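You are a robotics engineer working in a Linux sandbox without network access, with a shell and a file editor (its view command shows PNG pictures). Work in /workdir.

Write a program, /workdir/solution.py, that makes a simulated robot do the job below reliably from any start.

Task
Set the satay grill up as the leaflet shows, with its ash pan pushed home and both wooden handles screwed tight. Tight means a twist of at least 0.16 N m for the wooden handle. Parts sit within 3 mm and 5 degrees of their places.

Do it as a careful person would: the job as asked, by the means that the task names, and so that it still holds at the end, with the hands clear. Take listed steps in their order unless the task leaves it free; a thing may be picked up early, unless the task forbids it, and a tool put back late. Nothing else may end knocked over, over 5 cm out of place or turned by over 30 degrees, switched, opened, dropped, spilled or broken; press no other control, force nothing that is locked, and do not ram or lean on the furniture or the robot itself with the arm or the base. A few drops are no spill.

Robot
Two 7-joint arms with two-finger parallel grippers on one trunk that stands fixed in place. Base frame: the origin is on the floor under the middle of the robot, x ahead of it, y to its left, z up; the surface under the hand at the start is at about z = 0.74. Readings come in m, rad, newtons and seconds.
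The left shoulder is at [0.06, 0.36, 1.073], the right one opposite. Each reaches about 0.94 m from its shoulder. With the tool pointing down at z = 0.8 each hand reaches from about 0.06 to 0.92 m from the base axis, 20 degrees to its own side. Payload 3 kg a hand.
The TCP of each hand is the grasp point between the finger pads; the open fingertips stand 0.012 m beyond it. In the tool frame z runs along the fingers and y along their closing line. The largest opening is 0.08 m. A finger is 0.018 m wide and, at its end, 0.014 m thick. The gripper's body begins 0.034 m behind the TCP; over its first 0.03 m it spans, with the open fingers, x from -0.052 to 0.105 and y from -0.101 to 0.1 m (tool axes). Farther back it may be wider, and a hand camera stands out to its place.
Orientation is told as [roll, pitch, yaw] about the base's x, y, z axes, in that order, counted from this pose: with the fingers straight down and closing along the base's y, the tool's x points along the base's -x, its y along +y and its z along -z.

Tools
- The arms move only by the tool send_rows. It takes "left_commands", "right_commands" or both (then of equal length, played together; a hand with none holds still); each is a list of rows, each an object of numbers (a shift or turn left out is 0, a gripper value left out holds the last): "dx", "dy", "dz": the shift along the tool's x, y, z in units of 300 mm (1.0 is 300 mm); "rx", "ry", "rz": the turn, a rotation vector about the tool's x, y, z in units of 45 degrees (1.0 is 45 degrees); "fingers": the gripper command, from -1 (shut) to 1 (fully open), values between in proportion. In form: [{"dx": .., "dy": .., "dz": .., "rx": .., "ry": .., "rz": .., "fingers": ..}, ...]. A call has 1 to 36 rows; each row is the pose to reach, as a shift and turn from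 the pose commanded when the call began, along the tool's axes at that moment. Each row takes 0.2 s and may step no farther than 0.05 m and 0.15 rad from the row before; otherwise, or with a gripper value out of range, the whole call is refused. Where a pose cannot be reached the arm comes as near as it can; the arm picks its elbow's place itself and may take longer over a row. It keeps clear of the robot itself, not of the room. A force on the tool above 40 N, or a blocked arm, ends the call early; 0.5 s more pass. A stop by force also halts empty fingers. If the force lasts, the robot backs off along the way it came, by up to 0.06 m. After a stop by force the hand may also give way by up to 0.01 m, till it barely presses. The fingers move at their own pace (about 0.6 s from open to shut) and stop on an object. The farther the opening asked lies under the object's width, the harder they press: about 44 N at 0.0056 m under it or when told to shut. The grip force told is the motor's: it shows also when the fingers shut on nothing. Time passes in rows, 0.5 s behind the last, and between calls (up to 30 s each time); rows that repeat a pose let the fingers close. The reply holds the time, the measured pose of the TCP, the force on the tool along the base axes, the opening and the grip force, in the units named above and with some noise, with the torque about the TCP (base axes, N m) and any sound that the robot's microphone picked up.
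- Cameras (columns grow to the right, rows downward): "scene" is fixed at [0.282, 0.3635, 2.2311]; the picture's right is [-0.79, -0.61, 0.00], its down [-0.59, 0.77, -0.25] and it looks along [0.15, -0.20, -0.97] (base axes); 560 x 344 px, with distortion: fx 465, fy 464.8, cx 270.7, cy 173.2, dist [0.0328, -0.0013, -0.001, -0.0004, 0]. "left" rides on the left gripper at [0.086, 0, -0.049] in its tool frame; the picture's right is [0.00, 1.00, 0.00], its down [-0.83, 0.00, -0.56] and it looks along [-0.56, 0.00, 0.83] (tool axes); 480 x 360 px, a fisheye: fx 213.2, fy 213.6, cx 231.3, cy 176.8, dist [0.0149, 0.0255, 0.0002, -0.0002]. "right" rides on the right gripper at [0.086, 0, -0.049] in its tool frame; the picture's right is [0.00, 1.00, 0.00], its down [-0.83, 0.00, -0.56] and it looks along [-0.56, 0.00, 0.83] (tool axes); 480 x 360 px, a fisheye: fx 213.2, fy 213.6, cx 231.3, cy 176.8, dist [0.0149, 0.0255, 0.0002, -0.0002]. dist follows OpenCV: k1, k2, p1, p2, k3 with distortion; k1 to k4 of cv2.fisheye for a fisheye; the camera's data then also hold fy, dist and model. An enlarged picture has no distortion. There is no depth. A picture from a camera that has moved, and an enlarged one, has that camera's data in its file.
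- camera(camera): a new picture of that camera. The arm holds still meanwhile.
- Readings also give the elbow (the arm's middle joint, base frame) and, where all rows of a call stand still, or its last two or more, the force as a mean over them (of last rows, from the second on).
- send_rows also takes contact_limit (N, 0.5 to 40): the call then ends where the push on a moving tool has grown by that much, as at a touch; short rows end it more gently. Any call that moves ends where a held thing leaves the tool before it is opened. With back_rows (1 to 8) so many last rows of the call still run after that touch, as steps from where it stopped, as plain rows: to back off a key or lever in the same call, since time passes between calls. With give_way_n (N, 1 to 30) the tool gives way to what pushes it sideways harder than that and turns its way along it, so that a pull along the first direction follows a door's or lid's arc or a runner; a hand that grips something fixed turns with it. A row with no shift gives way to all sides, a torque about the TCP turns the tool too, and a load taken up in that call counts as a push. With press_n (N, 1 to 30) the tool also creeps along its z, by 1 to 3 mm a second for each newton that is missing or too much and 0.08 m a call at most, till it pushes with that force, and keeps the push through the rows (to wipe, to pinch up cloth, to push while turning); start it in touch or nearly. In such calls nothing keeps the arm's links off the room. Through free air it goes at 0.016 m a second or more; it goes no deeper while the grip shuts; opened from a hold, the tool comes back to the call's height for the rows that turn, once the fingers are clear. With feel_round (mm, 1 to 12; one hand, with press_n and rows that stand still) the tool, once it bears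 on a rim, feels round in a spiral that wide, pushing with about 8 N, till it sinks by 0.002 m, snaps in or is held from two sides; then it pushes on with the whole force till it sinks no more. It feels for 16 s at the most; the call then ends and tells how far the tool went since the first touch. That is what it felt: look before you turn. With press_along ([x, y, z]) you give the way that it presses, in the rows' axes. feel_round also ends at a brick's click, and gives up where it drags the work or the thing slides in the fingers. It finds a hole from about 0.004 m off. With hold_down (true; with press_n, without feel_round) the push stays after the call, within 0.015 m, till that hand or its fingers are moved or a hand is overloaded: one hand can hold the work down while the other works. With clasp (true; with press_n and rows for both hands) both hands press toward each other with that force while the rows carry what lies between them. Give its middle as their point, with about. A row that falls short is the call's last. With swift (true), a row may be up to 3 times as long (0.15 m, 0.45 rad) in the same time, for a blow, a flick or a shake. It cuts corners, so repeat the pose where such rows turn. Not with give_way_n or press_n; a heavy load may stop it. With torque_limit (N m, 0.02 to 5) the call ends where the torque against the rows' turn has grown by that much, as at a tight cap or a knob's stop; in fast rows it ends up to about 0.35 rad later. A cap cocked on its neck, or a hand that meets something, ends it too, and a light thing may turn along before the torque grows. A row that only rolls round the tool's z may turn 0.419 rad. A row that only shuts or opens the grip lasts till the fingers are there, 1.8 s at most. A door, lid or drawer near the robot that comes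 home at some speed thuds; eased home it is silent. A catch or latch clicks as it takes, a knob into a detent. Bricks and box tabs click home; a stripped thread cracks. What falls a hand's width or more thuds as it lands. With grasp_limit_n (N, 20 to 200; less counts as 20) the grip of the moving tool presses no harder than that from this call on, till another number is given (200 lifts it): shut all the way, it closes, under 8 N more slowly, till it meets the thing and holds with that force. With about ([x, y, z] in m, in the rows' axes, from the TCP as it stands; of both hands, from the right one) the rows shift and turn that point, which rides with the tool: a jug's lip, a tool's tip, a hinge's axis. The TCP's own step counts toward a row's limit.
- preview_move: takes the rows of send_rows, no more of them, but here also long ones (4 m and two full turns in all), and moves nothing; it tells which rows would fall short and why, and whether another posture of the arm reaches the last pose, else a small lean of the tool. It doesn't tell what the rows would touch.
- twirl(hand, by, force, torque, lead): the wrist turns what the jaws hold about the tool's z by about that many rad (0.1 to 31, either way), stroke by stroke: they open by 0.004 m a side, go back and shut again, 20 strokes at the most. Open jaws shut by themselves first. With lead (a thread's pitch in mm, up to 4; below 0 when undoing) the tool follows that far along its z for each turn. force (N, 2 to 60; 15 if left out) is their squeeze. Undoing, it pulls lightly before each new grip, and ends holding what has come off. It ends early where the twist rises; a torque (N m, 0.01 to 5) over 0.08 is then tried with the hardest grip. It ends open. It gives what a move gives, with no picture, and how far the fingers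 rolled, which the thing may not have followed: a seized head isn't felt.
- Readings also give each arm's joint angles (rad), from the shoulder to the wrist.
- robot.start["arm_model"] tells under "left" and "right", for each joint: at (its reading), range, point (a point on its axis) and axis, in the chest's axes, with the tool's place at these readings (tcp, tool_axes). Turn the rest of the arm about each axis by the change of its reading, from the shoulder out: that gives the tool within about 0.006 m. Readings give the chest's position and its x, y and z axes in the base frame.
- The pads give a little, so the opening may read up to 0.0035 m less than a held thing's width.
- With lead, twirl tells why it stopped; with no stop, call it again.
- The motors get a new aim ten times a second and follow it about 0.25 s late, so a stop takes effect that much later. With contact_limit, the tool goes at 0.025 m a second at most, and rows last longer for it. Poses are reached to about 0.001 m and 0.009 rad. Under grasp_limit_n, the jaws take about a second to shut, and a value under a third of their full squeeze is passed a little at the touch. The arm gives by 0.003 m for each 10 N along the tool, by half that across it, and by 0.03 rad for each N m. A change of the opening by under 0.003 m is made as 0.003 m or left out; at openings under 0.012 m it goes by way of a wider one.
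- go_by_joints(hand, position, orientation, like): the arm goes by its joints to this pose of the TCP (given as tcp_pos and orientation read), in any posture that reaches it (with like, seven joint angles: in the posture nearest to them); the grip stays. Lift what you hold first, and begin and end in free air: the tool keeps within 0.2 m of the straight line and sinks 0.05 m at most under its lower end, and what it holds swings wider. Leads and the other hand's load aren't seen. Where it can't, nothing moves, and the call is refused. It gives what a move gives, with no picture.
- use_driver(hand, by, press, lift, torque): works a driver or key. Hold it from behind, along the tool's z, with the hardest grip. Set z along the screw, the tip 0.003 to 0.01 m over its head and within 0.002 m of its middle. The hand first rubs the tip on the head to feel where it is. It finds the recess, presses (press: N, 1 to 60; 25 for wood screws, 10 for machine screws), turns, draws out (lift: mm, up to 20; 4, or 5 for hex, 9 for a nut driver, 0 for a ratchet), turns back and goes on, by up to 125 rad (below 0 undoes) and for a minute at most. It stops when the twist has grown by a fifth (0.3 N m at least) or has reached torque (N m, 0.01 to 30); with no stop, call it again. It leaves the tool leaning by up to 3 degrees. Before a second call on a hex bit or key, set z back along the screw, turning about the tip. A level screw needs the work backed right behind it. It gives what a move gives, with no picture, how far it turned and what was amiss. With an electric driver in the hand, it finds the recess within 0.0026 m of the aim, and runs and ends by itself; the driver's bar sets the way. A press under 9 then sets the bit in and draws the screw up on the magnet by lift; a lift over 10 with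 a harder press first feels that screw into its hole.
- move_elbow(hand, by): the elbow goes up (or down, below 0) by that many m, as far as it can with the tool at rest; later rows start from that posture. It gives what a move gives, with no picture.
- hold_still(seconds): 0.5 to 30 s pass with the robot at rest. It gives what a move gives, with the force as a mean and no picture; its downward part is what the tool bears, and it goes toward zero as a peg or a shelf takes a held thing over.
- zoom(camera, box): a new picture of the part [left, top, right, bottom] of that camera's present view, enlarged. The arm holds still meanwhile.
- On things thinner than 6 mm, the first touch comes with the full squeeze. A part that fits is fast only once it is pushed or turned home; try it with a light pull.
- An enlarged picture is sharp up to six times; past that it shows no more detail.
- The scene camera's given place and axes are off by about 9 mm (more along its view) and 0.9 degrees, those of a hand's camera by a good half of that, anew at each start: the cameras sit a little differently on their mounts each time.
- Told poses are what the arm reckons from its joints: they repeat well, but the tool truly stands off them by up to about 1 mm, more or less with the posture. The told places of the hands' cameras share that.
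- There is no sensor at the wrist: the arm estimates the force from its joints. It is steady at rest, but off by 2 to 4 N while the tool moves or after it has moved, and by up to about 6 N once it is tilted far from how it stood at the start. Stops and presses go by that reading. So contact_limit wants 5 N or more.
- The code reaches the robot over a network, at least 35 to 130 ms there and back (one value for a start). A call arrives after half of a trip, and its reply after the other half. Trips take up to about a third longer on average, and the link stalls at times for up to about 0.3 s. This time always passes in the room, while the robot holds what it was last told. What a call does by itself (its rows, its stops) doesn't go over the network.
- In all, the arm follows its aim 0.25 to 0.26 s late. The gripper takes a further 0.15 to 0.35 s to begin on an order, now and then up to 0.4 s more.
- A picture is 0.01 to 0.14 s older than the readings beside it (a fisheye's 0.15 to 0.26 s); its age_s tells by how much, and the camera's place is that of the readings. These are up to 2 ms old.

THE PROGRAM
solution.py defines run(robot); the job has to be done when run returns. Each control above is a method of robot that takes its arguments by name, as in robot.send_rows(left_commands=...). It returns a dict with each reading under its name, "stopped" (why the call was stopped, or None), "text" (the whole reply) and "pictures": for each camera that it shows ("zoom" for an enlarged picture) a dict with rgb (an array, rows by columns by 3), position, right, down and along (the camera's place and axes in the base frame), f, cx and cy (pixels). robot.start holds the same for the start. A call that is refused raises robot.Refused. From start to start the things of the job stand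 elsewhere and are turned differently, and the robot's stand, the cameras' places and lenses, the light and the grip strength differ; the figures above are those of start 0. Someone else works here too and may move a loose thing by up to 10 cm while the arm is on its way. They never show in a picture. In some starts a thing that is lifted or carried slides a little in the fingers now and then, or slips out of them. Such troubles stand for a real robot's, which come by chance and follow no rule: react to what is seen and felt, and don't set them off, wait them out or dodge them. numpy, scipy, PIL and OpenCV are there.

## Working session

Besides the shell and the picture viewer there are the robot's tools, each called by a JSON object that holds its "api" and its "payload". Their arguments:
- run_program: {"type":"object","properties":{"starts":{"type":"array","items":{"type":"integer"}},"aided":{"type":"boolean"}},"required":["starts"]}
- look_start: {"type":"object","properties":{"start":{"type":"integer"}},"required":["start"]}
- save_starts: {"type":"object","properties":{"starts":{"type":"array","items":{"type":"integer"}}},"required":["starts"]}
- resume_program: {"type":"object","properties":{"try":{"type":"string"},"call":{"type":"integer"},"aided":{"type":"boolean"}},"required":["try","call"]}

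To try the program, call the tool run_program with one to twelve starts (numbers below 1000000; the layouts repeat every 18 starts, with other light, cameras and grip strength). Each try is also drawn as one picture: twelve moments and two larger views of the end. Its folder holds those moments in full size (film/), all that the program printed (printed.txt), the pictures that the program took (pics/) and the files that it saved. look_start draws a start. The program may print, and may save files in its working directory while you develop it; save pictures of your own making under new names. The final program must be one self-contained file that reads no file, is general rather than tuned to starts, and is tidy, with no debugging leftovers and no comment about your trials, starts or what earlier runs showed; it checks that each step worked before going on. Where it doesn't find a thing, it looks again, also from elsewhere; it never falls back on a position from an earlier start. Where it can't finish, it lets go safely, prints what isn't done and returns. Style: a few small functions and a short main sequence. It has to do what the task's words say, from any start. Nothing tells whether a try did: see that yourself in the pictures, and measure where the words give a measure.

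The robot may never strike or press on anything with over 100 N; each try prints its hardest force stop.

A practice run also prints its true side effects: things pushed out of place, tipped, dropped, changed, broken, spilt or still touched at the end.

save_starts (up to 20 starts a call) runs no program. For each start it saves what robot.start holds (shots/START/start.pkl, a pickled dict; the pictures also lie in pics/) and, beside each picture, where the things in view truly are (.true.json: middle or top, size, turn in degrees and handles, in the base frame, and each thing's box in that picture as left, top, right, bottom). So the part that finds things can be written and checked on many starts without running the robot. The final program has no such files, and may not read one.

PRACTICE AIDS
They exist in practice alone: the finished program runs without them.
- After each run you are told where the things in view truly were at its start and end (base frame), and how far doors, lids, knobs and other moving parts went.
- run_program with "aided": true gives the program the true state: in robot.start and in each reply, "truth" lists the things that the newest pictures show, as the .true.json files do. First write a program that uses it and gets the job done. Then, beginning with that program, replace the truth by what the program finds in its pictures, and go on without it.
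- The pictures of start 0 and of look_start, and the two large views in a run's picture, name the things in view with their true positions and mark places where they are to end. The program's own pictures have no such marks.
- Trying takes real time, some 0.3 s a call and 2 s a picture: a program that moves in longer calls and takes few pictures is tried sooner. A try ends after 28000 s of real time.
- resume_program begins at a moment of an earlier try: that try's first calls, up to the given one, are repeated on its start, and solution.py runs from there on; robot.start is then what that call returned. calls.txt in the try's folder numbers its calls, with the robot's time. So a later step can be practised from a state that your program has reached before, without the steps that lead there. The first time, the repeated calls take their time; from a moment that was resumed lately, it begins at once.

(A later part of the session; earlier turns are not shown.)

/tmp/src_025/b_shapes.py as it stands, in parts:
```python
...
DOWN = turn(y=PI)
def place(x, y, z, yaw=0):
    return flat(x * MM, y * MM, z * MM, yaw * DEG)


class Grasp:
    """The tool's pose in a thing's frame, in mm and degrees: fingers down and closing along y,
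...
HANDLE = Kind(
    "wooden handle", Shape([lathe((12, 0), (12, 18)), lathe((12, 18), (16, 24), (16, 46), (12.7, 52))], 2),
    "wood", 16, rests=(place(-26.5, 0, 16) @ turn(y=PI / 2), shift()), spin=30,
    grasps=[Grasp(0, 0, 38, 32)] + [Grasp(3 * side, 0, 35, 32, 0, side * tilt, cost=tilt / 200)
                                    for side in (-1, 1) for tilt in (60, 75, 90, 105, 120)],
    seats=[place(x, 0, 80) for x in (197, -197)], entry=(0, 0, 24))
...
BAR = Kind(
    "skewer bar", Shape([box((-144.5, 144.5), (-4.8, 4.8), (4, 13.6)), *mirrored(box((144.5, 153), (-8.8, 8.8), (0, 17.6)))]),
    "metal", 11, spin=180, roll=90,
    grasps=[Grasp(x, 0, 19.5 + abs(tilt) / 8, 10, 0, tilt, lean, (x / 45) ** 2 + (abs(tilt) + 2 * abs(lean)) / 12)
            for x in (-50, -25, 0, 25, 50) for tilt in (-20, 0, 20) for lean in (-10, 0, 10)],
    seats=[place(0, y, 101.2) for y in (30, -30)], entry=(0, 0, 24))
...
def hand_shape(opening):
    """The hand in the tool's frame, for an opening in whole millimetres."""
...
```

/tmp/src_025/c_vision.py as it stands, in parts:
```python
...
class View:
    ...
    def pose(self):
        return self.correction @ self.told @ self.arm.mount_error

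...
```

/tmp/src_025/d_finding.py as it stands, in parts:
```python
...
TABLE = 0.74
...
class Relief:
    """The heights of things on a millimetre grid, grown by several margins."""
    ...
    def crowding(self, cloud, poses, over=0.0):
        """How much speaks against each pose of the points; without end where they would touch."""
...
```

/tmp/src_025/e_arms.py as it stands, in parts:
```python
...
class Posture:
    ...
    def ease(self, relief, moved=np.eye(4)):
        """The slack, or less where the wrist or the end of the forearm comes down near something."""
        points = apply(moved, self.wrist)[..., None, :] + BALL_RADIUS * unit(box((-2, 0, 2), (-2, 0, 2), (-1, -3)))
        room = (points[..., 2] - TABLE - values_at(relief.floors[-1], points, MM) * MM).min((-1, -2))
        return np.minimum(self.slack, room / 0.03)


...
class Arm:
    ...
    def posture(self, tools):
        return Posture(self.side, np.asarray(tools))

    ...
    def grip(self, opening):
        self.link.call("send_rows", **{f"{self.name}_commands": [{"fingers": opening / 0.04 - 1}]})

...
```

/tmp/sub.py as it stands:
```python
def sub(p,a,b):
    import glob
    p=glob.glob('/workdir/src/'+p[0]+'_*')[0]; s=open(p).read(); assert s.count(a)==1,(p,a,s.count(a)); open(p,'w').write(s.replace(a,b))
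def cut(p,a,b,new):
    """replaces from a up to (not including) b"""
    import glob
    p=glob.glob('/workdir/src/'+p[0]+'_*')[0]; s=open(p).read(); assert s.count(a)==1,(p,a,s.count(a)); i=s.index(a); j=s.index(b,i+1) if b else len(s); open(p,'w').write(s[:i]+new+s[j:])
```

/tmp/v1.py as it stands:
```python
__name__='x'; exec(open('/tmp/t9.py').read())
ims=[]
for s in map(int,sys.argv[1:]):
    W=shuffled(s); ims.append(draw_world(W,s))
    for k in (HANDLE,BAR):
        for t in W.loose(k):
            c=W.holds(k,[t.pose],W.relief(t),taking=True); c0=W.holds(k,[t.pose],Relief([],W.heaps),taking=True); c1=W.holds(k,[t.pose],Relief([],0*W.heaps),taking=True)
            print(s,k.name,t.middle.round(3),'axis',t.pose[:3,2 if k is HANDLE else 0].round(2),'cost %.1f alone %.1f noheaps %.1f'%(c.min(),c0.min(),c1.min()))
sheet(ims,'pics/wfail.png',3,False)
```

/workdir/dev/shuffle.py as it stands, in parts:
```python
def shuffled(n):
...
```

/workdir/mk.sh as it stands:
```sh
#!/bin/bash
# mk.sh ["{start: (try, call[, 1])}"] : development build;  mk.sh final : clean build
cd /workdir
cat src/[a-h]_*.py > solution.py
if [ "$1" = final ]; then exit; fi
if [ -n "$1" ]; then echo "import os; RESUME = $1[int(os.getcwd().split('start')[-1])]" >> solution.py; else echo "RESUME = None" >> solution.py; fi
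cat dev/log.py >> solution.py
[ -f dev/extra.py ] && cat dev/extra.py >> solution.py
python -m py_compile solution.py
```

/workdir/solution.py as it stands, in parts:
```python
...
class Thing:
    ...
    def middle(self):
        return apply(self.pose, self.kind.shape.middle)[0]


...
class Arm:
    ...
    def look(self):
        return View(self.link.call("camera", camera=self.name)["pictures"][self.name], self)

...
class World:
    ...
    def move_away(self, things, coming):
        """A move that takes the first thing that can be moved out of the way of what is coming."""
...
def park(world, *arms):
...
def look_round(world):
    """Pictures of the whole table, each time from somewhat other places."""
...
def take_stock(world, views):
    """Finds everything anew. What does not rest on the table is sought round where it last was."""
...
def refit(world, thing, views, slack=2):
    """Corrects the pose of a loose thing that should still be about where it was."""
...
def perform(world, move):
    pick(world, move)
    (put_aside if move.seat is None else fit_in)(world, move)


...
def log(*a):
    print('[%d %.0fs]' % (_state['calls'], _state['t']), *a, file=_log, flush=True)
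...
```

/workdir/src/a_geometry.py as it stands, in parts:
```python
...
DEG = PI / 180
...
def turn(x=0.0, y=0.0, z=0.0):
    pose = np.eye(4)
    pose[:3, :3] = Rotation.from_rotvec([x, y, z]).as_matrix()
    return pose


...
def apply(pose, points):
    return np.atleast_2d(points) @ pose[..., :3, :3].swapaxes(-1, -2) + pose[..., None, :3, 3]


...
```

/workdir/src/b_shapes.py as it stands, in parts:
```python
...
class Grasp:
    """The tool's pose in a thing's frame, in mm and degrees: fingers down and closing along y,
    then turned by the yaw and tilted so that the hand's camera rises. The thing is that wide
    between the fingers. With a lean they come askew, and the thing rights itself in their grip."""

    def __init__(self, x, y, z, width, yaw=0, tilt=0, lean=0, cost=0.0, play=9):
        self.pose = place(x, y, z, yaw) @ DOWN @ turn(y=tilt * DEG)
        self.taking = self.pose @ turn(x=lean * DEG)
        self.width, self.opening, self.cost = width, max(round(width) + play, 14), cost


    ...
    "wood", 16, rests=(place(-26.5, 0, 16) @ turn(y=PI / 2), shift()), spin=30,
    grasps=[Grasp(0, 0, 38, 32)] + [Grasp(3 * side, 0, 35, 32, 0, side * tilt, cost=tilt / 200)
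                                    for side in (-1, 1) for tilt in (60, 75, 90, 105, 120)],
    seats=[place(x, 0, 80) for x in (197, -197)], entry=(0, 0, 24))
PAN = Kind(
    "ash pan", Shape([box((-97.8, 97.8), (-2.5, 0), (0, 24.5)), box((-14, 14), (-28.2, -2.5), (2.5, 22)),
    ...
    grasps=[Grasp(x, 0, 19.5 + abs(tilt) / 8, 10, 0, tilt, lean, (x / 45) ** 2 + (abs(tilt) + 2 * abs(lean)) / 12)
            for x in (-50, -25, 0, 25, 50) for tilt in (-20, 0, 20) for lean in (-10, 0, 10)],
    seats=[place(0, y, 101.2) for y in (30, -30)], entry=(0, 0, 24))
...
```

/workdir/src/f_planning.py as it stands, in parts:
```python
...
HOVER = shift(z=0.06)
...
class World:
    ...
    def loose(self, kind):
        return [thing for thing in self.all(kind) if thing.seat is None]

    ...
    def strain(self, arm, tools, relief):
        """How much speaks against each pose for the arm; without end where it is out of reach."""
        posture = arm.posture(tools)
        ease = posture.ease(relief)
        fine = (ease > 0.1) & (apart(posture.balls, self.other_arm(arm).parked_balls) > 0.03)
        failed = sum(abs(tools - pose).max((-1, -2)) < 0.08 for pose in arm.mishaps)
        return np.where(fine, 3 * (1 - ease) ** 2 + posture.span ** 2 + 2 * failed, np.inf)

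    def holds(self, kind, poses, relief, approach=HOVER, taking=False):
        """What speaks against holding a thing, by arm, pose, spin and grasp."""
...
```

```bash
cd /workdir && cat > /tmp/v2.py <<'EOF'
__name__='x'; exec(open('/tmp/t9.py').read())
R={}
for s in range(18):
    W=shuffled(s)
    for t in W.things:
        m=t.middle; d=min(norm(m[:2]-(0.06,0.36)),norm(m[:2]-(0.06,-0.36)))
        c=W.holds(t.kind,[t.pose],Relief([],0*W.heaps),taking=True).min() if t.kind.grasps else 0
        R.setdefault(t.kind.name,[]).append((d,s,m[0],m[1],c))
for k,v in R.items():
    print(k,' '.join('%.2f(L%d %.2f,%.2f c%.1f)'%x for x in sorted(v)[::-1][:4]), 'x %.2f..%.2f y %.2f..%.2f'%(min(x[2] for x in v),max(x[2] for x in v),min(x[3] for x in v),max(x[3] for x in v)))
EOF
python /tmp/v2.py; grep -h -i "moved" runs/*/*.txt 2>/dev/null | head; ls runs/023_start89
```

```text
grill 0.85(L10 0.85,0.04 c0.0) 0.80(L5 0.79,0.04 c0.0) 0.77(L11 0.79,0.10 c0.0) 0.76(L2 0.79,0.16 c0.0) x 0.59..0.85 y 0.01..0.20
fire grate 0.66(L10 0.72,0.36 c0.3) 0.65(L11 0.70,0.41 c0.3) 0.64(L4 0.69,0.46 c0.3) 0.64(L5 0.70,0.37 c0.3) x 0.51..0.72 y 0.32..0.52
ash pan 0.64(L10 0.62,0.06 c0.2) 0.60(L11 0.60,0.12 c0.3) 0.59(L5 0.57,0.07 c0.4) 0.55(L14 0.48,-0.01 c0.2) x 0.40..0.62 y -0.01..0.16
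charcoal log 0.61(L10 0.66,0.24 c0.3) 0.57(L5 0.62,0.24 c0.2) 0.56(L2 0.62,0.34 c0.2) 0.54(L7 0.59,0.28 c0.2) x 0.40..0.66 y 0.19..0.40
basting pot 0.68(L17 0.71,-0.16 c0.4) 0.61(L8 0.56,-0.01 c0.3) 0.60(L2 0.56,-0.01 c0.3) 0.60(L11 0.61,-0.11 c0.3) x 0.39..0.71 y -0.42..-0.01
pot lid 0.66(L5 0.71,-0.46 c0.3) 0.60(L2 0.65,-0.23 c0.3) 0.57(L11 0.63,-0.30 c0.2) 0.56(L4 0.61,-0.28 c0.2) x 0.45..0.71 y -0.46..-0.23
wooden handle 0.83(L11 0.87,-0.16 c3.2) 0.78(L16 0.77,-0.05 c0.7) 0.77(L10 0.83,-0.39 c1.0) 0.72(L11 0.78,-0.32 c0.6) x 0.44..0.87 y -0.48..0.17
skewer bar 0.82(L0 0.83,0.07 c4.8) 0.73(L12 0.74,-0.09 c0.4) 0.73(L2 0.74,-0.11 c0.4) 0.72(L10 0.76,-0.22 c0.4) x 0.36..0.83 y -0.44..0.07
slotted block 0.70(L8 0.72,0.61 c0.0) 0.70(L5 0.75,0.48 c0.0) 0.68(L15 0.71,0.55 c0.0) 0.68(L10 0.73,0.47 c0.0) x 0.46..0.75 y 0.45..0.64
wind shield 0.70(L8 0.72,0.61 c0.4) 0.70(L5 0.75,0.48 c0.4) 0.68(L15 0.71,0.55 c0.4) 0.68(L10 0.73,0.47 c0.4) x 0.46..0.75 y 0.45..0.64
calls.txt
film
film.png
fits.pkl
log.txt
pics
printed.txt
solution.py
state030.pkl
state050.pkl
state067.pkl
state097.pkl
state114.pkl
state141.pkl
state159.pkl
state179.pkl
state205.pkl
state228.pkl
state255.pkl
state277.pkl
state294.pkl
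state328.pkl
state348.pkl
state374.pkl
state390.pkl
state420.pkl
state446.pkl
state468.pkl
state485.pkl
state519.pkl
state543.pkl
state559.pkl
state593.pkl
state619.pkl
state637.pkl
state674.pkl
truths.pkl
```

```bash
cd /workdir && cat > /tmp/e2.py <<'EOF'
exec(open('/tmp/sub.py').read())
sub('b','''    then turned by the yaw and tilted so that the hand's camera rises. The thing is that wide
    between the fingers. With a lean they come askew, and the thing rights itself in their grip."""

    def __init__(self, x, y, z, width, yaw=0, tilt=0, lean=0, cost=0.0, play=9):
        self.pose = place(x, y, z, yaw) @ DOWN @ turn(y=tilt * DEG)
''','''    then turned by the yaw, tilted so that the hand's camera rises, and rolled. The thing is that wide
    between the fingers. With a lean they come askew, and the thing rights itself in their grip."""

    def __init__(self, x, y, z, width, yaw=0, tilt=0, lean=0, cost=0.0, play=9, roll=0):
        self.pose = place(x, y, z, yaw) @ DOWN @ turn(y=tilt * DEG) @ turn(x=roll * DEG)
''')
sub('b','''    grasps=[Grasp(0, 0, 38, 32)] + [Grasp(3 * side, 0, 35, 32, 0, side * tilt, cost=tilt / 200)
                                    for side in (-1, 1) for tilt in (60, 75, 90, 105, 120)],
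''','''    grasps=[Grasp(0, 0, 38, 32)]
    + [Grasp(3 * side, 0, 35, 32, 0, side * tilt, cost=tilt / 200) for side in (-1, 1) for tilt in (60, 75, 90, 105, 120)]
    + [Grasp(0, 5 * side, 26, 52, cost=2, roll=side * 90) for side in (-1, 1)],
''')
sub('b','for x in (-50, -25, 0, 25, 50) for tilt in (-20, 0, 20) for lean in (-10, 0, 10)]','for x in (-90, -50, -25, 0, 25, 50, 90) for tilt in (-20, 0, 20) for lean in (-10, 0, 10)]')
EOF
python /tmp/e2.py; cat > /tmp/v3.py <<'EOF'
__name__='x'; exec(open('/tmp/t9.py').read())
for g in HANDLE.grasps[-2:]: print(g.pose.round(3))
EOF
python /tmp/v3.py; python /tmp/v1.py 107 112 136 138 143 142 | grep -v "cost 0\."; cat dev/log.py
```

```text
[[-1.    -0.     0.     0.   ]
 [ 0.     0.     1.    -0.005]
 [-0.     1.    -0.     0.026]
 [ 0.     0.     0.     1.   ]]
[[-1.     0.     0.     0.   ]
 [ 0.     0.    -1.     0.005]
 [-0.    -1.    -0.     0.026]
 [ 0.     0.     0.     1.   ]]
107 wooden handle [ 0.868 -0.383  0.756] axis [-0.06 -1.    0.  ] cost 2.5 alone 2.4 noheaps 2.4
107 skewer bar [ 0.749 -0.243  0.749] axis [0.97 0.24 0.  ] cost 1.4 alone 0.4 noheaps 0.4
112 wooden handle [ 0.871 -0.166  0.756] axis [-0.32 -0.95  0.  ] cost inf alone 2.8 noheaps 2.8
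136 wooden handle [0.857 0.119 0.756] axis [ 0.41 -0.91  0.  ] cost inf alone 3.3 noheaps 3.3
136 skewer bar [ 0.714 -0.127  0.749] axis [-0.99  0.12  0.  ] cost 3.5 alone 0.4 noheaps 0.4
138 wooden handle [ 0.937 -0.219  0.756] axis [-0.87 -0.5   0.  ] cost inf alone inf noheaps inf
143 wooden handle [0.82  0.01  0.756] axis [-0.25  0.97  0.  ] cost inf alone 2.9 noheaps 2.9
143 wooden handle [ 0.627 -0.295  0.756] axis [-0.87 -0.5   0.  ] cost 1.6 alone 0.6 noheaps 0.6
143 skewer bar [ 0.647 -0.173  0.749] axis [ 1.   -0.04  0.  ] cost 1.3 alone 0.3 noheaps 0.3
142 skewer bar [0.838 0.053 0.749] axis [0.08 1.   0.  ] cost inf alone inf noheaps inf


# ======== development logging (not part of the final program)
import pickle, time, traceback, os
_log = open('log.txt', 'w'); _state = dict(calls=0, truth=[], t=0, world=None)
def log(*a):
    print('[%d %.0fs]' % (_state['calls'], _state['t']), *a, file=_log, flush=True)
def _r(v, n=1): return np.round(np.asarray(v, float), n).tolist()
def true_pose(t):
    n=t['name'].split()[-1]; P=flat(*t['centre'][:2],t['foot_top_z'][0],t['yaw']*DEG)
    if n=='grill': return n,GRILL,P@shift(y=0.0295)
    if n=='pan': return n,PAN,P@shift(y=-0.033)
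    if n=='handle': return n,HANDLE,(flat(*t['centre'],t['yaw']*DEG)@turn(y=-PI/2) if t['tilt']>45 else flat(*t['centre'],0))@shift(z=-0.0265)
    if n=='block': return n,BLOCK,P@turn(z=PI/2)
    return n,dict(grate=GRATE,log=LOG,bar=BAR,shield=SHIELD,pot=POT,lid=LID).get(n),P
def _versus(shape, pose):
    c = apply(pose, shape.middle)[0]; best = None
    for t in _state['truth']:
        n, K, P = true_pose(t)
        if K is not None and K.shape is shape:
            tc = apply(P, shape.middle)[0] if K is GRILL else np.array(t['centre'])
            if best is None or norm(c - tc) < norm(best[0]): best = (c - tc, t)
    return '' if best is None else 'err %s tilt %s/%.1f yaw %s/%.1f' % (_r(best[0] / MM), best[1]['tilt'], np.arccos(np.clip(pose[2, 2], -1, 1)) / DEG, best[1]['yaw'], yaw_of(pose) / DEG)
_call = Link.call
def call(self, control, **kw):
    _state['calls'] += 1
    r = _call(self, control, **kw)
    _state['t'] = r.get('t', _state['t'])
    if r.get('truth') and control in ('camera', 'zoom'):
        _state['truth'] = r['truth']; _state.setdefault('truths', {})[_state['calls']] = r['truth']
    extra = [l for l in r['text'].split('\n') if l and not l.startswith(('left_', 'right_', 't:', 'chest', 'truth', 'stopped', 'hardest', 'stops so')) and 'joints allow' not in l and control not in ('camera', 'zoom')]
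    opts = {k: v for k, v in kw.items() if 'commands' not in k}
    if control == 'go_by_joints': opts = dict(before=_state.get(kw['hand']), after=r[kw['hand'] + '_joint angles']); extra.append('UNTWIST')
    for h in ('left', 'right'): _state[h] = r.get(h + '_joint angles', _state.get(h))
    if 'short by' in r['text']: extra.append(str([_state['left'], _state['right']]))
    if r.get('stopped') or extra:
        hands = [h for h in ('left', 'right') if h + '_commands' in kw or kw.get('hand') == h]
        log('  ', control, opts, (r.get('stopped') or '')[:90], ' / '.join(extra)[:400], [(_r(r[h + '_contact_force']), r[h + '_opening']) for h in hands])
    return r
Link.call = call
_fit_pose = fit_pose
_names = {id(k.shape): k.name for k in LEAFLET_ORDER + [GRILL, BLOCK]}
def fit_pose(shape, pose, views, axes, spread, blocks=(), **kw):
    p, q = _fit_pose(shape, pose, views, axes, spread, blocks, **kw)
    if len(views) < 4:
        import sys
        f = sys._getframe(1); who = f.f_code.co_name if f.f_code.co_name != 'fit_resting' else f.f_back.f_code.co_name
        if who == 'fit_freely': who = f.f_back.f_code.co_name + ('' if spread[0] < 3 else '_wide')
        if who == '<genexpr>': who = 'refit_load' if spread[0] < 2 else 'wide'
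        if who == 'fit_grill': who = 'own' if 'dist' in views[0].picture else 'side'
        log('   fit', who, _names[id(shape)], 'q %.2f' % q, 'chg', _r(twist_of(inv(axes) @ p @ inv(pose) @ axes) / MM_AND_DEG), _versus(shape, p))
        _state.setdefault('fits', []).append((_state['calls'], _names[id(shape)], pose, p, axes, spread, [v.pose for v in views], [v.hand[1] for v in views], [(_names.get(id(b), None) or round(2000 * abs(b.solids[0][:, 1]).min()), P) for b, P in blocks]))
    return p, q
def dump(world):
    pickle.dump(dict(things=[(t.kind.name, t.pose, None if t.seat is None else [i for i, s in enumerate(t.kind.seats) if s is t.seat][0]) for t in world.things],
                     heaps=world.heaps.astype(np.int16), top=world.top, arms=[(a.mount_error, a.table_tint) for a in world.arms]), open('state%03d.pkl' % _state['calls'], 'wb'))
def restore(world, path):
    d = pickle.load(open(path, 'rb')); K = {k.name: k for k in LEAFLET_ORDER + [GRILL, BLOCK]}
    world.things = [Thing(K[n], p, None if s is None else K[n].seats[s]) for n, p, s in d['things']]; world.heaps = d['heaps'].astype(float); world.top = d['top']
    for a, (m, t) in zip(world.arms, d['arms']): a.mount_error, a.table_tint = m, t
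def _wrap(name):
    f = globals().get(name)
    if f is None: return
    def g(*a, **k):
        w = a[0] if isinstance(a[0], World) else None; t0 = time.process_time()
        if name == 'look_round' and RESUME and not _state.get('resumed'):
            _state['resumed'] = True; restore(w, '/workdir/runs/%s/state%03d.pkl' % RESUME[:2]); _state['calls'] = RESUME[1]
            if len(RESUME) < 3: return None
        if name == 'look_round' and w.things: dump(w)
        if name == 'take_stock' and a[1] is None: return
        if name == 'pick':
            dump(w); m = a[1]; k_ = m.thing.kind
            log('PICK', k_.name, m.arm.name, 'grasp', [i for i, x in enumerate(k_.grasps) if x is m.grasp], 'from', _r(m.start[:3, 3], 3), 'to', _r(m.end[:3, 3], 3), 'seat' if m.seat is not None else 'spot', 'dq', [_r(x.reading('joint angles') - x.posture(x.pose).joints)[:3:2] for x in w.arms])
        else: log(name.upper(), *[x.kind.name if isinstance(x, Thing) else x.name for x in a if isinstance(x, (Thing, Kind, Arm))])
        try: r = f(*a, **k)
        except Trouble as e:
            log('TROUBLE in', name, e); raise
        if name == 'take_stock':
            log('  found', ' '.join(t.kind.name.split()[-1] + '*' * (t.seat is not None) for t in w.things), [_r(twist_of(x.mount_error) / MM_AND_DEG) for x in w.arms], 'cpu %.0f' % (time.process_time() - t0)); dump(w)
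        return r
    globals()[name] = g
for _n in ('look_round', 'take_stock', 'install', 'pick', 'put_aside', 'fit_in', 'carry_grill', 'slide', 'let_go', 'screw_tight', 'push_home', 'feel_onto_stud', 'inspect'): _wrap(_n)
_anywhere = Overview.find_anywhere
def find_anywhere(self, kind, hints):
    n = len(self.known); _anywhere(self, kind, hints); t = self.known[-1]
    if n == len(self.known): return log('  anywhere', kind.name, 'NOT FOUND')
    _state['truth'] = list({(x['name'], tuple(x['centre'])): x for c, T in _state.get('truths', {}).items() if c > _state['calls'] - 22 for x in T}.values())
    log('  anywhere', kind.name, 'at', _r(t.middle, 3), 'in grill', _r(apply(inv(self.known[0].pose), t.middle)[0] / MM, 0), _versus(*t.body))
Overview.find_anywhere = find_anywhere
_run = run
def run(robot):
    import socket; log('START', time.strftime('%H:%M:%S'), socket.gethostname(), os.cpu_count(), os.getcwd())
    try: _run(robot)
    except Exception:
        log(traceback.format_exc()); print(traceback.format_exc()[-150:])
    pickle.dump(_state.get('fits'), open('fits.pkl', 'wb')); pickle.dump(_state.get('truths'), open('truths.pkl', 'wb')); log('END', time.strftime('%H:%M:%S'), 'cpu %.0f' % time.process_time())
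_link_init = Link.__init__
def _init(self, robot):
    _link_init(self, robot)
    if RESUME:
        self.readings.update(robot.hold_still(seconds=0.5))
        self.readings['pictures'] = {n: robot.camera(camera=n)['pictures'][n] for n in ('left', 'right')}
Link.__init__ = _init
```

```bash
cd /workdir && cat > /tmp/v3.py <<'EOF'
__name__='x'; exec(open('/tmp/t9.py').read())
W=shuffled(142); t=W.loose(BAR)[0]; print(t.pose.round(3)); a=W.arms[0]
for x in (50,90,110):
  for tilt in (-20,0,20):
    print(x,tilt,[ (round(float(a.posture(t.pose@Grasp(x,0,19.5+abs(tilt)/8,10,yaw,tilt,lean).taking).span),3),round(float(a.posture(t.pose@Grasp(x,0,19.5+abs(tilt)/8,10,yaw,tilt,lean).taking).slack),2)) for yaw in (0,180) for lean in (-10,10)])
EOF
python /tmp/v3.py
```

```text
[[ 0.079 -0.997  0.     0.838]
 [ 0.997  0.079  0.     0.053]
 [ 0.     0.     1.     0.74 ]
 [ 0.     0.     0.     1.   ]]
50 -20 [(0.798, -3.06), (0.731, -0.83), (0.702, 0.14), (0.765, -1.98)]
50 0 [(0.777, -2.37), (0.712, -0.21), (0.712, -0.21), (0.777, -2.37)]
50 20 [(0.765, -1.98), (0.702, 0.14), (0.731, -0.83), (0.798, -3.06)]
90 -20 [(0.786, -2.68), (0.719, -0.44), (0.696, 0.33), (0.761, -1.82)]
90 0 [(0.769, -2.1), (0.704, 0.08), (0.704, 0.08), (0.769, -2.1)]
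90 20 [(0.761, -1.82), (0.696, 0.33), (0.719, -0.44), (0.786, -2.68)]
110 -20 [(0.781, -2.51), (0.714, -0.27), (0.694, 0.41), (0.759, -1.76)]
110 0 [(0.766, -1.99), (0.7, 0.2), (0.7, 0.2), (0.766, -1.99)]
110 20 [(0.759, -1.76), (0.694, 0.41), (0.714, -0.27), (0.781, -2.51)]
```

```bash
cd /workdir && cat > /tmp/v3.py <<'EOF'
__name__='x'; exec(open('/tmp/t9.py').read())
W=shuffled(142); t=W.loose(BAR)[0]; a=W.arms[0]; R=Relief([],0*W.heaps)
for i,g in enumerate(BAR.grasps):
  for sp in BAR.spins:
    T=t.pose@sp@g.taking; P=a.posture(T)
    if P.slack>0.1:
        h=hand_shape(g.opening)
        print(i,g.cost,P.slack.round(2),P.ease(R).round(2),a.posture(HOVER@T).slack.round(2),(apply(T,np.vstack(h.solids))[:,2].min()-TABLE)*1000,R.crowding(h.cloud,T),W.strain(a,np.array([T,HOVER@T]),R))
EOF
python /tmp/v3.py
```

```text
0 7.333333333333334 0.33 0.33 0.64 3.6479998740461816 [0.] [1.81981312 0.86749588]
9 4.567901234567902 0.14 0.14 0.44 3.6479998740461816 [0.] [2.73293722 1.4141007 ]
53 4.567901234567902 0.14 0.14 0.44 3.6479998740461816 [0.] [2.73293722 1.4141007 ]
62 7.333333333333334 0.33 0.33 0.64 3.6479998740461816 [0.] [1.81981312 0.86749588]
```

```bash
cd /workdir && cp dev/extra.py dev/abort2.py && cat dev/abort2.py && cat > dev/extra.py <<'EOF'

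_let_go = let_go
def let_go(world):
    _let_go(world); _state['n'] = _state.get('n', 0) + 1
    if _state['n'] >= 2: raise RuntimeError('enough')
if not RESUME:
    def set_up(world):
        take_stock(world, look_round(world))
        for kind, keep in ((HANDLE, lambda g: g.cost == 2), (BAR, lambda g: abs(g.pose[0, 3]) > 0.08)):
            every = kind.grasps; kind.grasps = [g for g in every if keep(g)]
            try:
                for thing in sorted(world.loose(kind), key=lambda t: -t.middle[0])[:1 + (kind is HANDLE)]:
                    move = world.move_away([thing], [world.grill])
                    if move: perform(world, move); refit(world, thing, [move.arm.look()])
                    else: log('NO MOVE', kind.name)
            finally: kind.grasps = every
        park(world, *world.arms)
EOF
./mk.sh "__import__('collections').defaultdict(lambda:None,{89:('023_start89',637,1)})" && tail -3 solution.py
```

```text
_let_go = let_go
def let_go(world):
    _let_go(world); _state['fails'] = _state.get('fails', 0) + 1
    if _state['fails'] > 1: raise RuntimeError('enough')
                    else: log('NO MOVE', kind.name)
            finally: kind.grasps = every
        park(world, *world.arms)
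```

{"api": "resume_program", "payload": {"try": "023_start89", "call": 637, "aided": true}}

```text
start 89: the program ran to its end; ended at 1866 s after 127 calls; force stops 0; side effects: grill shield was dropped, not set down; grill pot was dropped, not set down; grill bar0 was dropped, not set down; grill log1 was dropped, not set down; picture: runs/026_start89/film.png
truly, at the start (base frame, m): satay grill middle [0.586, 0.2, 0.798], turned -90.0 degrees; ash pan middle [0.419, 0.165, 0.752], turned -89.0 degrees; fire grate middle [0.509, 0.521, 0.757], turned 2.0 degrees; charcoal log middle [0.408, 0.369, 0.757], turned 87.0 degrees; skewer bar middle [0.558, -0.074, 0.749], turned -5.0 degrees; charcoal log middle [0.471, 0.401, 0.757], turned -88.0 degrees; skewer bar middle [0.363, -0.271, 0.749], turned 88.0 degrees; wind shield middle [0.48, 0.641, 0.788], turned -9.0 degrees; basting pot middle [0.711, -0.161, 0.764], turned 126.0 degrees; basting pot lid middle [0.575, -0.315, 0.755], turned -94.0 degrees; wooden handle middle [0.519, -0.16, 0.756], turned -42.0 degrees; wooden handle middle [0.715, 0.172, 0.756], turned 25.0 degrees; grill leaflet middle [0.893, 0.208, 0.873], turned -87.0 degrees
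truly, at the end (base frame, m): satay grill middle [0.472, 0.179, 0.798], turned -80.0 degrees; ash pan middle [0.482, 0.18, 0.786], turned -80.0 degrees; fire grate middle [0.502, 0.184, 0.818], turned -80.0 degrees; charcoal log middle [0.489, 0.254, 0.822], turned 100.0 degrees; skewer bar middle [0.472, 0.18, 0.85], turned -80.0 degrees; charcoal log middle [0.514, 0.115, 0.822], turned 100.0 degrees; skewer bar middle [0.531, 0.189, 0.85], turned 100.0 degrees; wind shield middle [0.355, 0.476, 0.742], turned -151.0 degrees; basting pot middle [0.439, 0.033, 0.822], turned 19.0 degrees; basting pot lid middle [0.439, 0.034, 0.854], turned -63.0 degrees; wooden handle middle [0.467, 0.378, 0.847], turned -88.0 degrees; wooden handle middle [0.536, -0.01, 0.847], turned 175.0 degrees; slotted block middle [0.48, 0.641, 0.753], turned -99.0 degrees
the left hand did not get where it was sent (None)
the hand met something on its way to the wind shield
line 1893, in let_go
    if _state['n'] >= 2: raise RuntimeError('enough')
                         ^^^^^^^^^^^^^^^^^^^^^^^^^^^^
RuntimeError: enough
```

{"api": "run_program", "payload": {"starts": [47,36,52,46], "aided": true}}

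```text
start 47: the program ran to its end; ended at 191 s after 85 calls; force stops 0; side effects: none; picture: runs/027_start47/film.png
truly, at the start (base frame, m): satay grill middle [0.788, 0.105, 0.798], turned 85.0 degrees; ash pan middle [0.603, 0.117, 0.752], turned -90.0 degrees; fire grate middle [0.704, 0.414, 0.757], turned -3.0 degrees; charcoal log middle [0.511, 0.325, 0.757], turned -86.0 degrees; skewer bar middle [0.664, -0.19, 0.749], turned 0.0 degrees; charcoal log middle [0.586, 0.284, 0.757], turned -95.0 degrees; skewer bar middle [0.685, -0.225, 0.749], turned 0.0 degrees; wind shield middle [0.685, 0.528, 0.788], turned -11.0 degrees; basting pot middle [0.604, -0.108, 0.764], turned 41.0 degrees; basting pot lid middle [0.628, -0.299, 0.755], turned 21.0 degrees; wooden handle middle [0.865, -0.158, 0.756], turned 150.0 degrees; wooden handle middle [0.777, -0.316, 0.756], turned -26.0 degrees; slotted block middle [0.685, 0.528, 0.753], turned -101.0 degrees
truly, at the end (base frame, m): satay grill middle [0.788, 0.105, 0.798], turned 85.0 degrees; ash pan middle [0.603, 0.117, 0.752], turned -90.0 degrees; fire grate middle [0.704, 0.414, 0.757], turned -3.0 degrees; charcoal log middle [0.511, 0.325, 0.757], turned -86.0 degrees; skewer bar middle [0.664, -0.19, 0.749], turned 0.0 degrees; charcoal log middle [0.586, 0.284, 0.757], turned -95.0 degrees; skewer bar middle [0.7, -0.499, 0.749], turned 0.0 degrees; wind shield middle [0.685, 0.528, 0.788], turned -11.0 degrees; basting pot middle [0.604, -0.108, 0.764], turned 41.0 degrees; basting pot lid middle [0.628, -0.299, 0.755], turned 21.0 degrees; wooden handle middle [0.556, -0.456, 0.756], turned 120.0 degrees; wooden handle middle [0.554, -0.354, 0.756], turned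 120.0 degrees; slotted block middle [0.685, 0.528, 0.753], turned -101.0 degrees

start 36: the program ran to its end; ended at 165 s after 71 calls; force stops 0; side effects: none; picture: runs/027_start36/film.png
truly, at the start (base frame, m): satay grill middle [0.686, 0.1, 0.798], turned -90.0 degrees; ash pan middle [0.508, 0.098, 0.752], turned -84.0 degrees; fire grate middle [0.668, 0.404, 0.757], turned 1.0 degrees; charcoal log middle [0.489, 0.344, 0.757], turned -89.0 degrees; skewer bar middle [0.828, 0.065, 0.749], turned 89.0 degrees; charcoal log middle [0.559, 0.283, 0.757], turned -106.0 degrees; skewer bar middle [0.676, -0.196, 0.749], turned -173.0 degrees; wind shield middle [0.618, 0.548, 0.788], turned -23.0 degrees; basting pot middle [0.504, -0.063, 0.764], turned -172.0 degrees; basting pot lid middle [0.482, -0.29, 0.755], turned 123.0 degrees; wooden handle middle [0.649, -0.412, 0.756], turned -153.0 degrees; wooden handle middle [0.665, -0.328, 0.756], turned -154.0 degrees; slotted block middle [0.618, 0.548, 0.753], turned -113.0 degrees
truly, at the end (base frame, m): satay grill middle [0.686, 0.1, 0.798], turned -90.0 degrees; ash pan middle [0.508, 0.098, 0.752], turned -84.0 degrees; fire grate middle [0.668, 0.404, 0.757], turned 1.0 degrees; charcoal log middle [0.489, 0.344, 0.757], turned -89.0 degrees; skewer bar middle [0.828, 0.065, 0.749], turned 89.0 degrees; charcoal log middle [0.559, 0.283, 0.757], turned -106.0 degrees; skewer bar middle [0.676, -0.196, 0.749], turned -173.0 degrees; wind shield middle [0.618, 0.548, 0.788], turned -23.0 degrees; basting pot middle [0.504, -0.063, 0.764], turned -172.0 degrees; basting pot lid middle [0.482, -0.29, 0.755], turned 123.0 degrees; wooden handle middle [0.5,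 -0.501, 0.756], turned -150.0 degrees; wooden handle middle [0.503, -0.403, 0.756], turned -60.0 degrees; slotted block middle [0.618, 0.548, 0.753], turned -113.0 degrees

start 52: the program ran to its end; ended at 305 s after 118 calls; force stops 0; side effects: none; picture: runs/027_start52/film.png
truly, at the start (base frame, m): satay grill middle [0.636, 0.05, 0.798], turned -90.0 degrees; ash pan middle [0.471, 0.027, 0.752], turned -84.0 degrees; fire grate middle [0.566, 0.367, 0.757], turned 2.0 degrees; charcoal log middle [0.43, 0.233, 0.757], turned -102.0 degrees; skewer bar middle [0.586, -0.235, 0.749], turned 0.0 degrees; charcoal log middle [0.52, 0.242, 0.757], turned -84.0 degrees; skewer bar middle [0.585, -0.275, 0.749], turned 0.0 degrees; wind shield middle [0.65, 0.494, 0.788], turned 11.0 degrees; basting pot middle [0.632, -0.418, 0.764], turned 104.0 degrees; basting pot lid middle [0.503, -0.35, 0.755], turned -127.0 degrees; wooden handle middle [0.584, -0.341, 0.756], turned -88.0 degrees; wooden handle middle [0.771, -0.054, 0.756], turned 8.0 degrees; grill leaflet middle [0.945, -0.002, 0.873], turned -87.0 degrees
truly, at the end (base frame, m): satay grill middle [0.636, 0.05, 0.798], turned -90.0 degrees; ash pan middle [0.471, 0.027, 0.752], turned -84.0 degrees; fire grate middle [0.566, 0.367, 0.757], turned 2.0 degrees; charcoal log middle [0.43, 0.233, 0.757], turned -102.0 degrees; skewer bar middle [0.399, -0.398, 0.749], turned -90.0 degrees; charcoal log middle [0.52, 0.242, 0.757], turned -84.0 degrees; skewer bar middle [0.585, -0.275, 0.749], turned 0.0 degrees; wind shield middle [0.65, 0.494, 0.788], turned 11.0 degrees; basting pot middle [0.632, -0.418, 0.764], turned 104.0 degrees; basting pot lid middle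 [0.503, -0.35, 0.755], turned -127.0 degrees; wooden handle middle [0.448, -0.405, 0.756], turned -120.0 degrees; wooden handle middle [0.771, -0.054, 0.756], turned 8.0 degrees; slotted block middle [0.65, 0.494, 0.753], turned -79.0 degrees
the right hand did not get where it was sent (stopped in row 6 (right hand): the held thing left the tool; the commanded pose is now the measured one)

start 46: the program ran to its end; ended at 198 s after 88 calls; force stops 0; side effects: none; picture: runs/027_start46/film.png
truly, at the start (base frame, m): satay grill middle [0.849, 0.037, 0.798], turned 84.0 degrees; ash pan middle [0.622, 0.063, 0.752], turned -86.0 degrees; fire grate middle [0.723, 0.363, 0.757], turned 0.0 degrees; charcoal log middle [0.574, 0.238, 0.757], turned -82.0 degrees; skewer bar middle [0.762, -0.218, 0.749], turned 3.0 degrees; charcoal log middle [0.658, 0.243, 0.757], turned -105.0 degrees; skewer bar middle [0.735, -0.275, 0.749], turned 0.0 degrees; wind shield middle [0.729, 0.475, 0.788], turned 4.0 degrees; basting pot middle [0.592, -0.148, 0.764], turned 104.0 degrees; basting pot lid middle [0.605, -0.37, 0.755], turned -40.0 degrees; wooden handle middle [0.83, -0.388, 0.756], turned -122.0 degrees; wooden handle middle [0.696, -0.337, 0.756], turned 97.0 degrees
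truly, at the end (base frame, m): satay grill middle [0.849, 0.037, 0.798], turned 84.0 degrees; ash pan middle [0.622, 0.063, 0.752], turned -86.0 degrees; fire grate middle [0.723, 0.363, 0.757], turned 0.0 degrees; charcoal log middle [0.574, 0.238, 0.757], turned -82.0 degrees; skewer bar middle [0.55, -0.402, 0.749], turned -90.0 degrees; charcoal log middle [0.658, 0.243, 0.757], turned -105.0 degrees; skewer bar middle [0.735, -0.275, 0.749], turned 0.0 degrees; wind shield middle [0.729, 0.475, 0.788], turned 4.0 degrees; basting pot middle [0.592, -0.148, 0.764], turned 104.0 degrees; basting pot lid middle [0.605, -0.37, 0.755], turned -40.0 degrees; wooden handle middle [0.598, -0.445, 0.756], turned 120.0 degrees; wooden handle middle [0.601, -0.502, 0.756], turned -90.0 degrees; slotted block middle [0.729, 0.475, 0.753], turned -86.0 degrees
```

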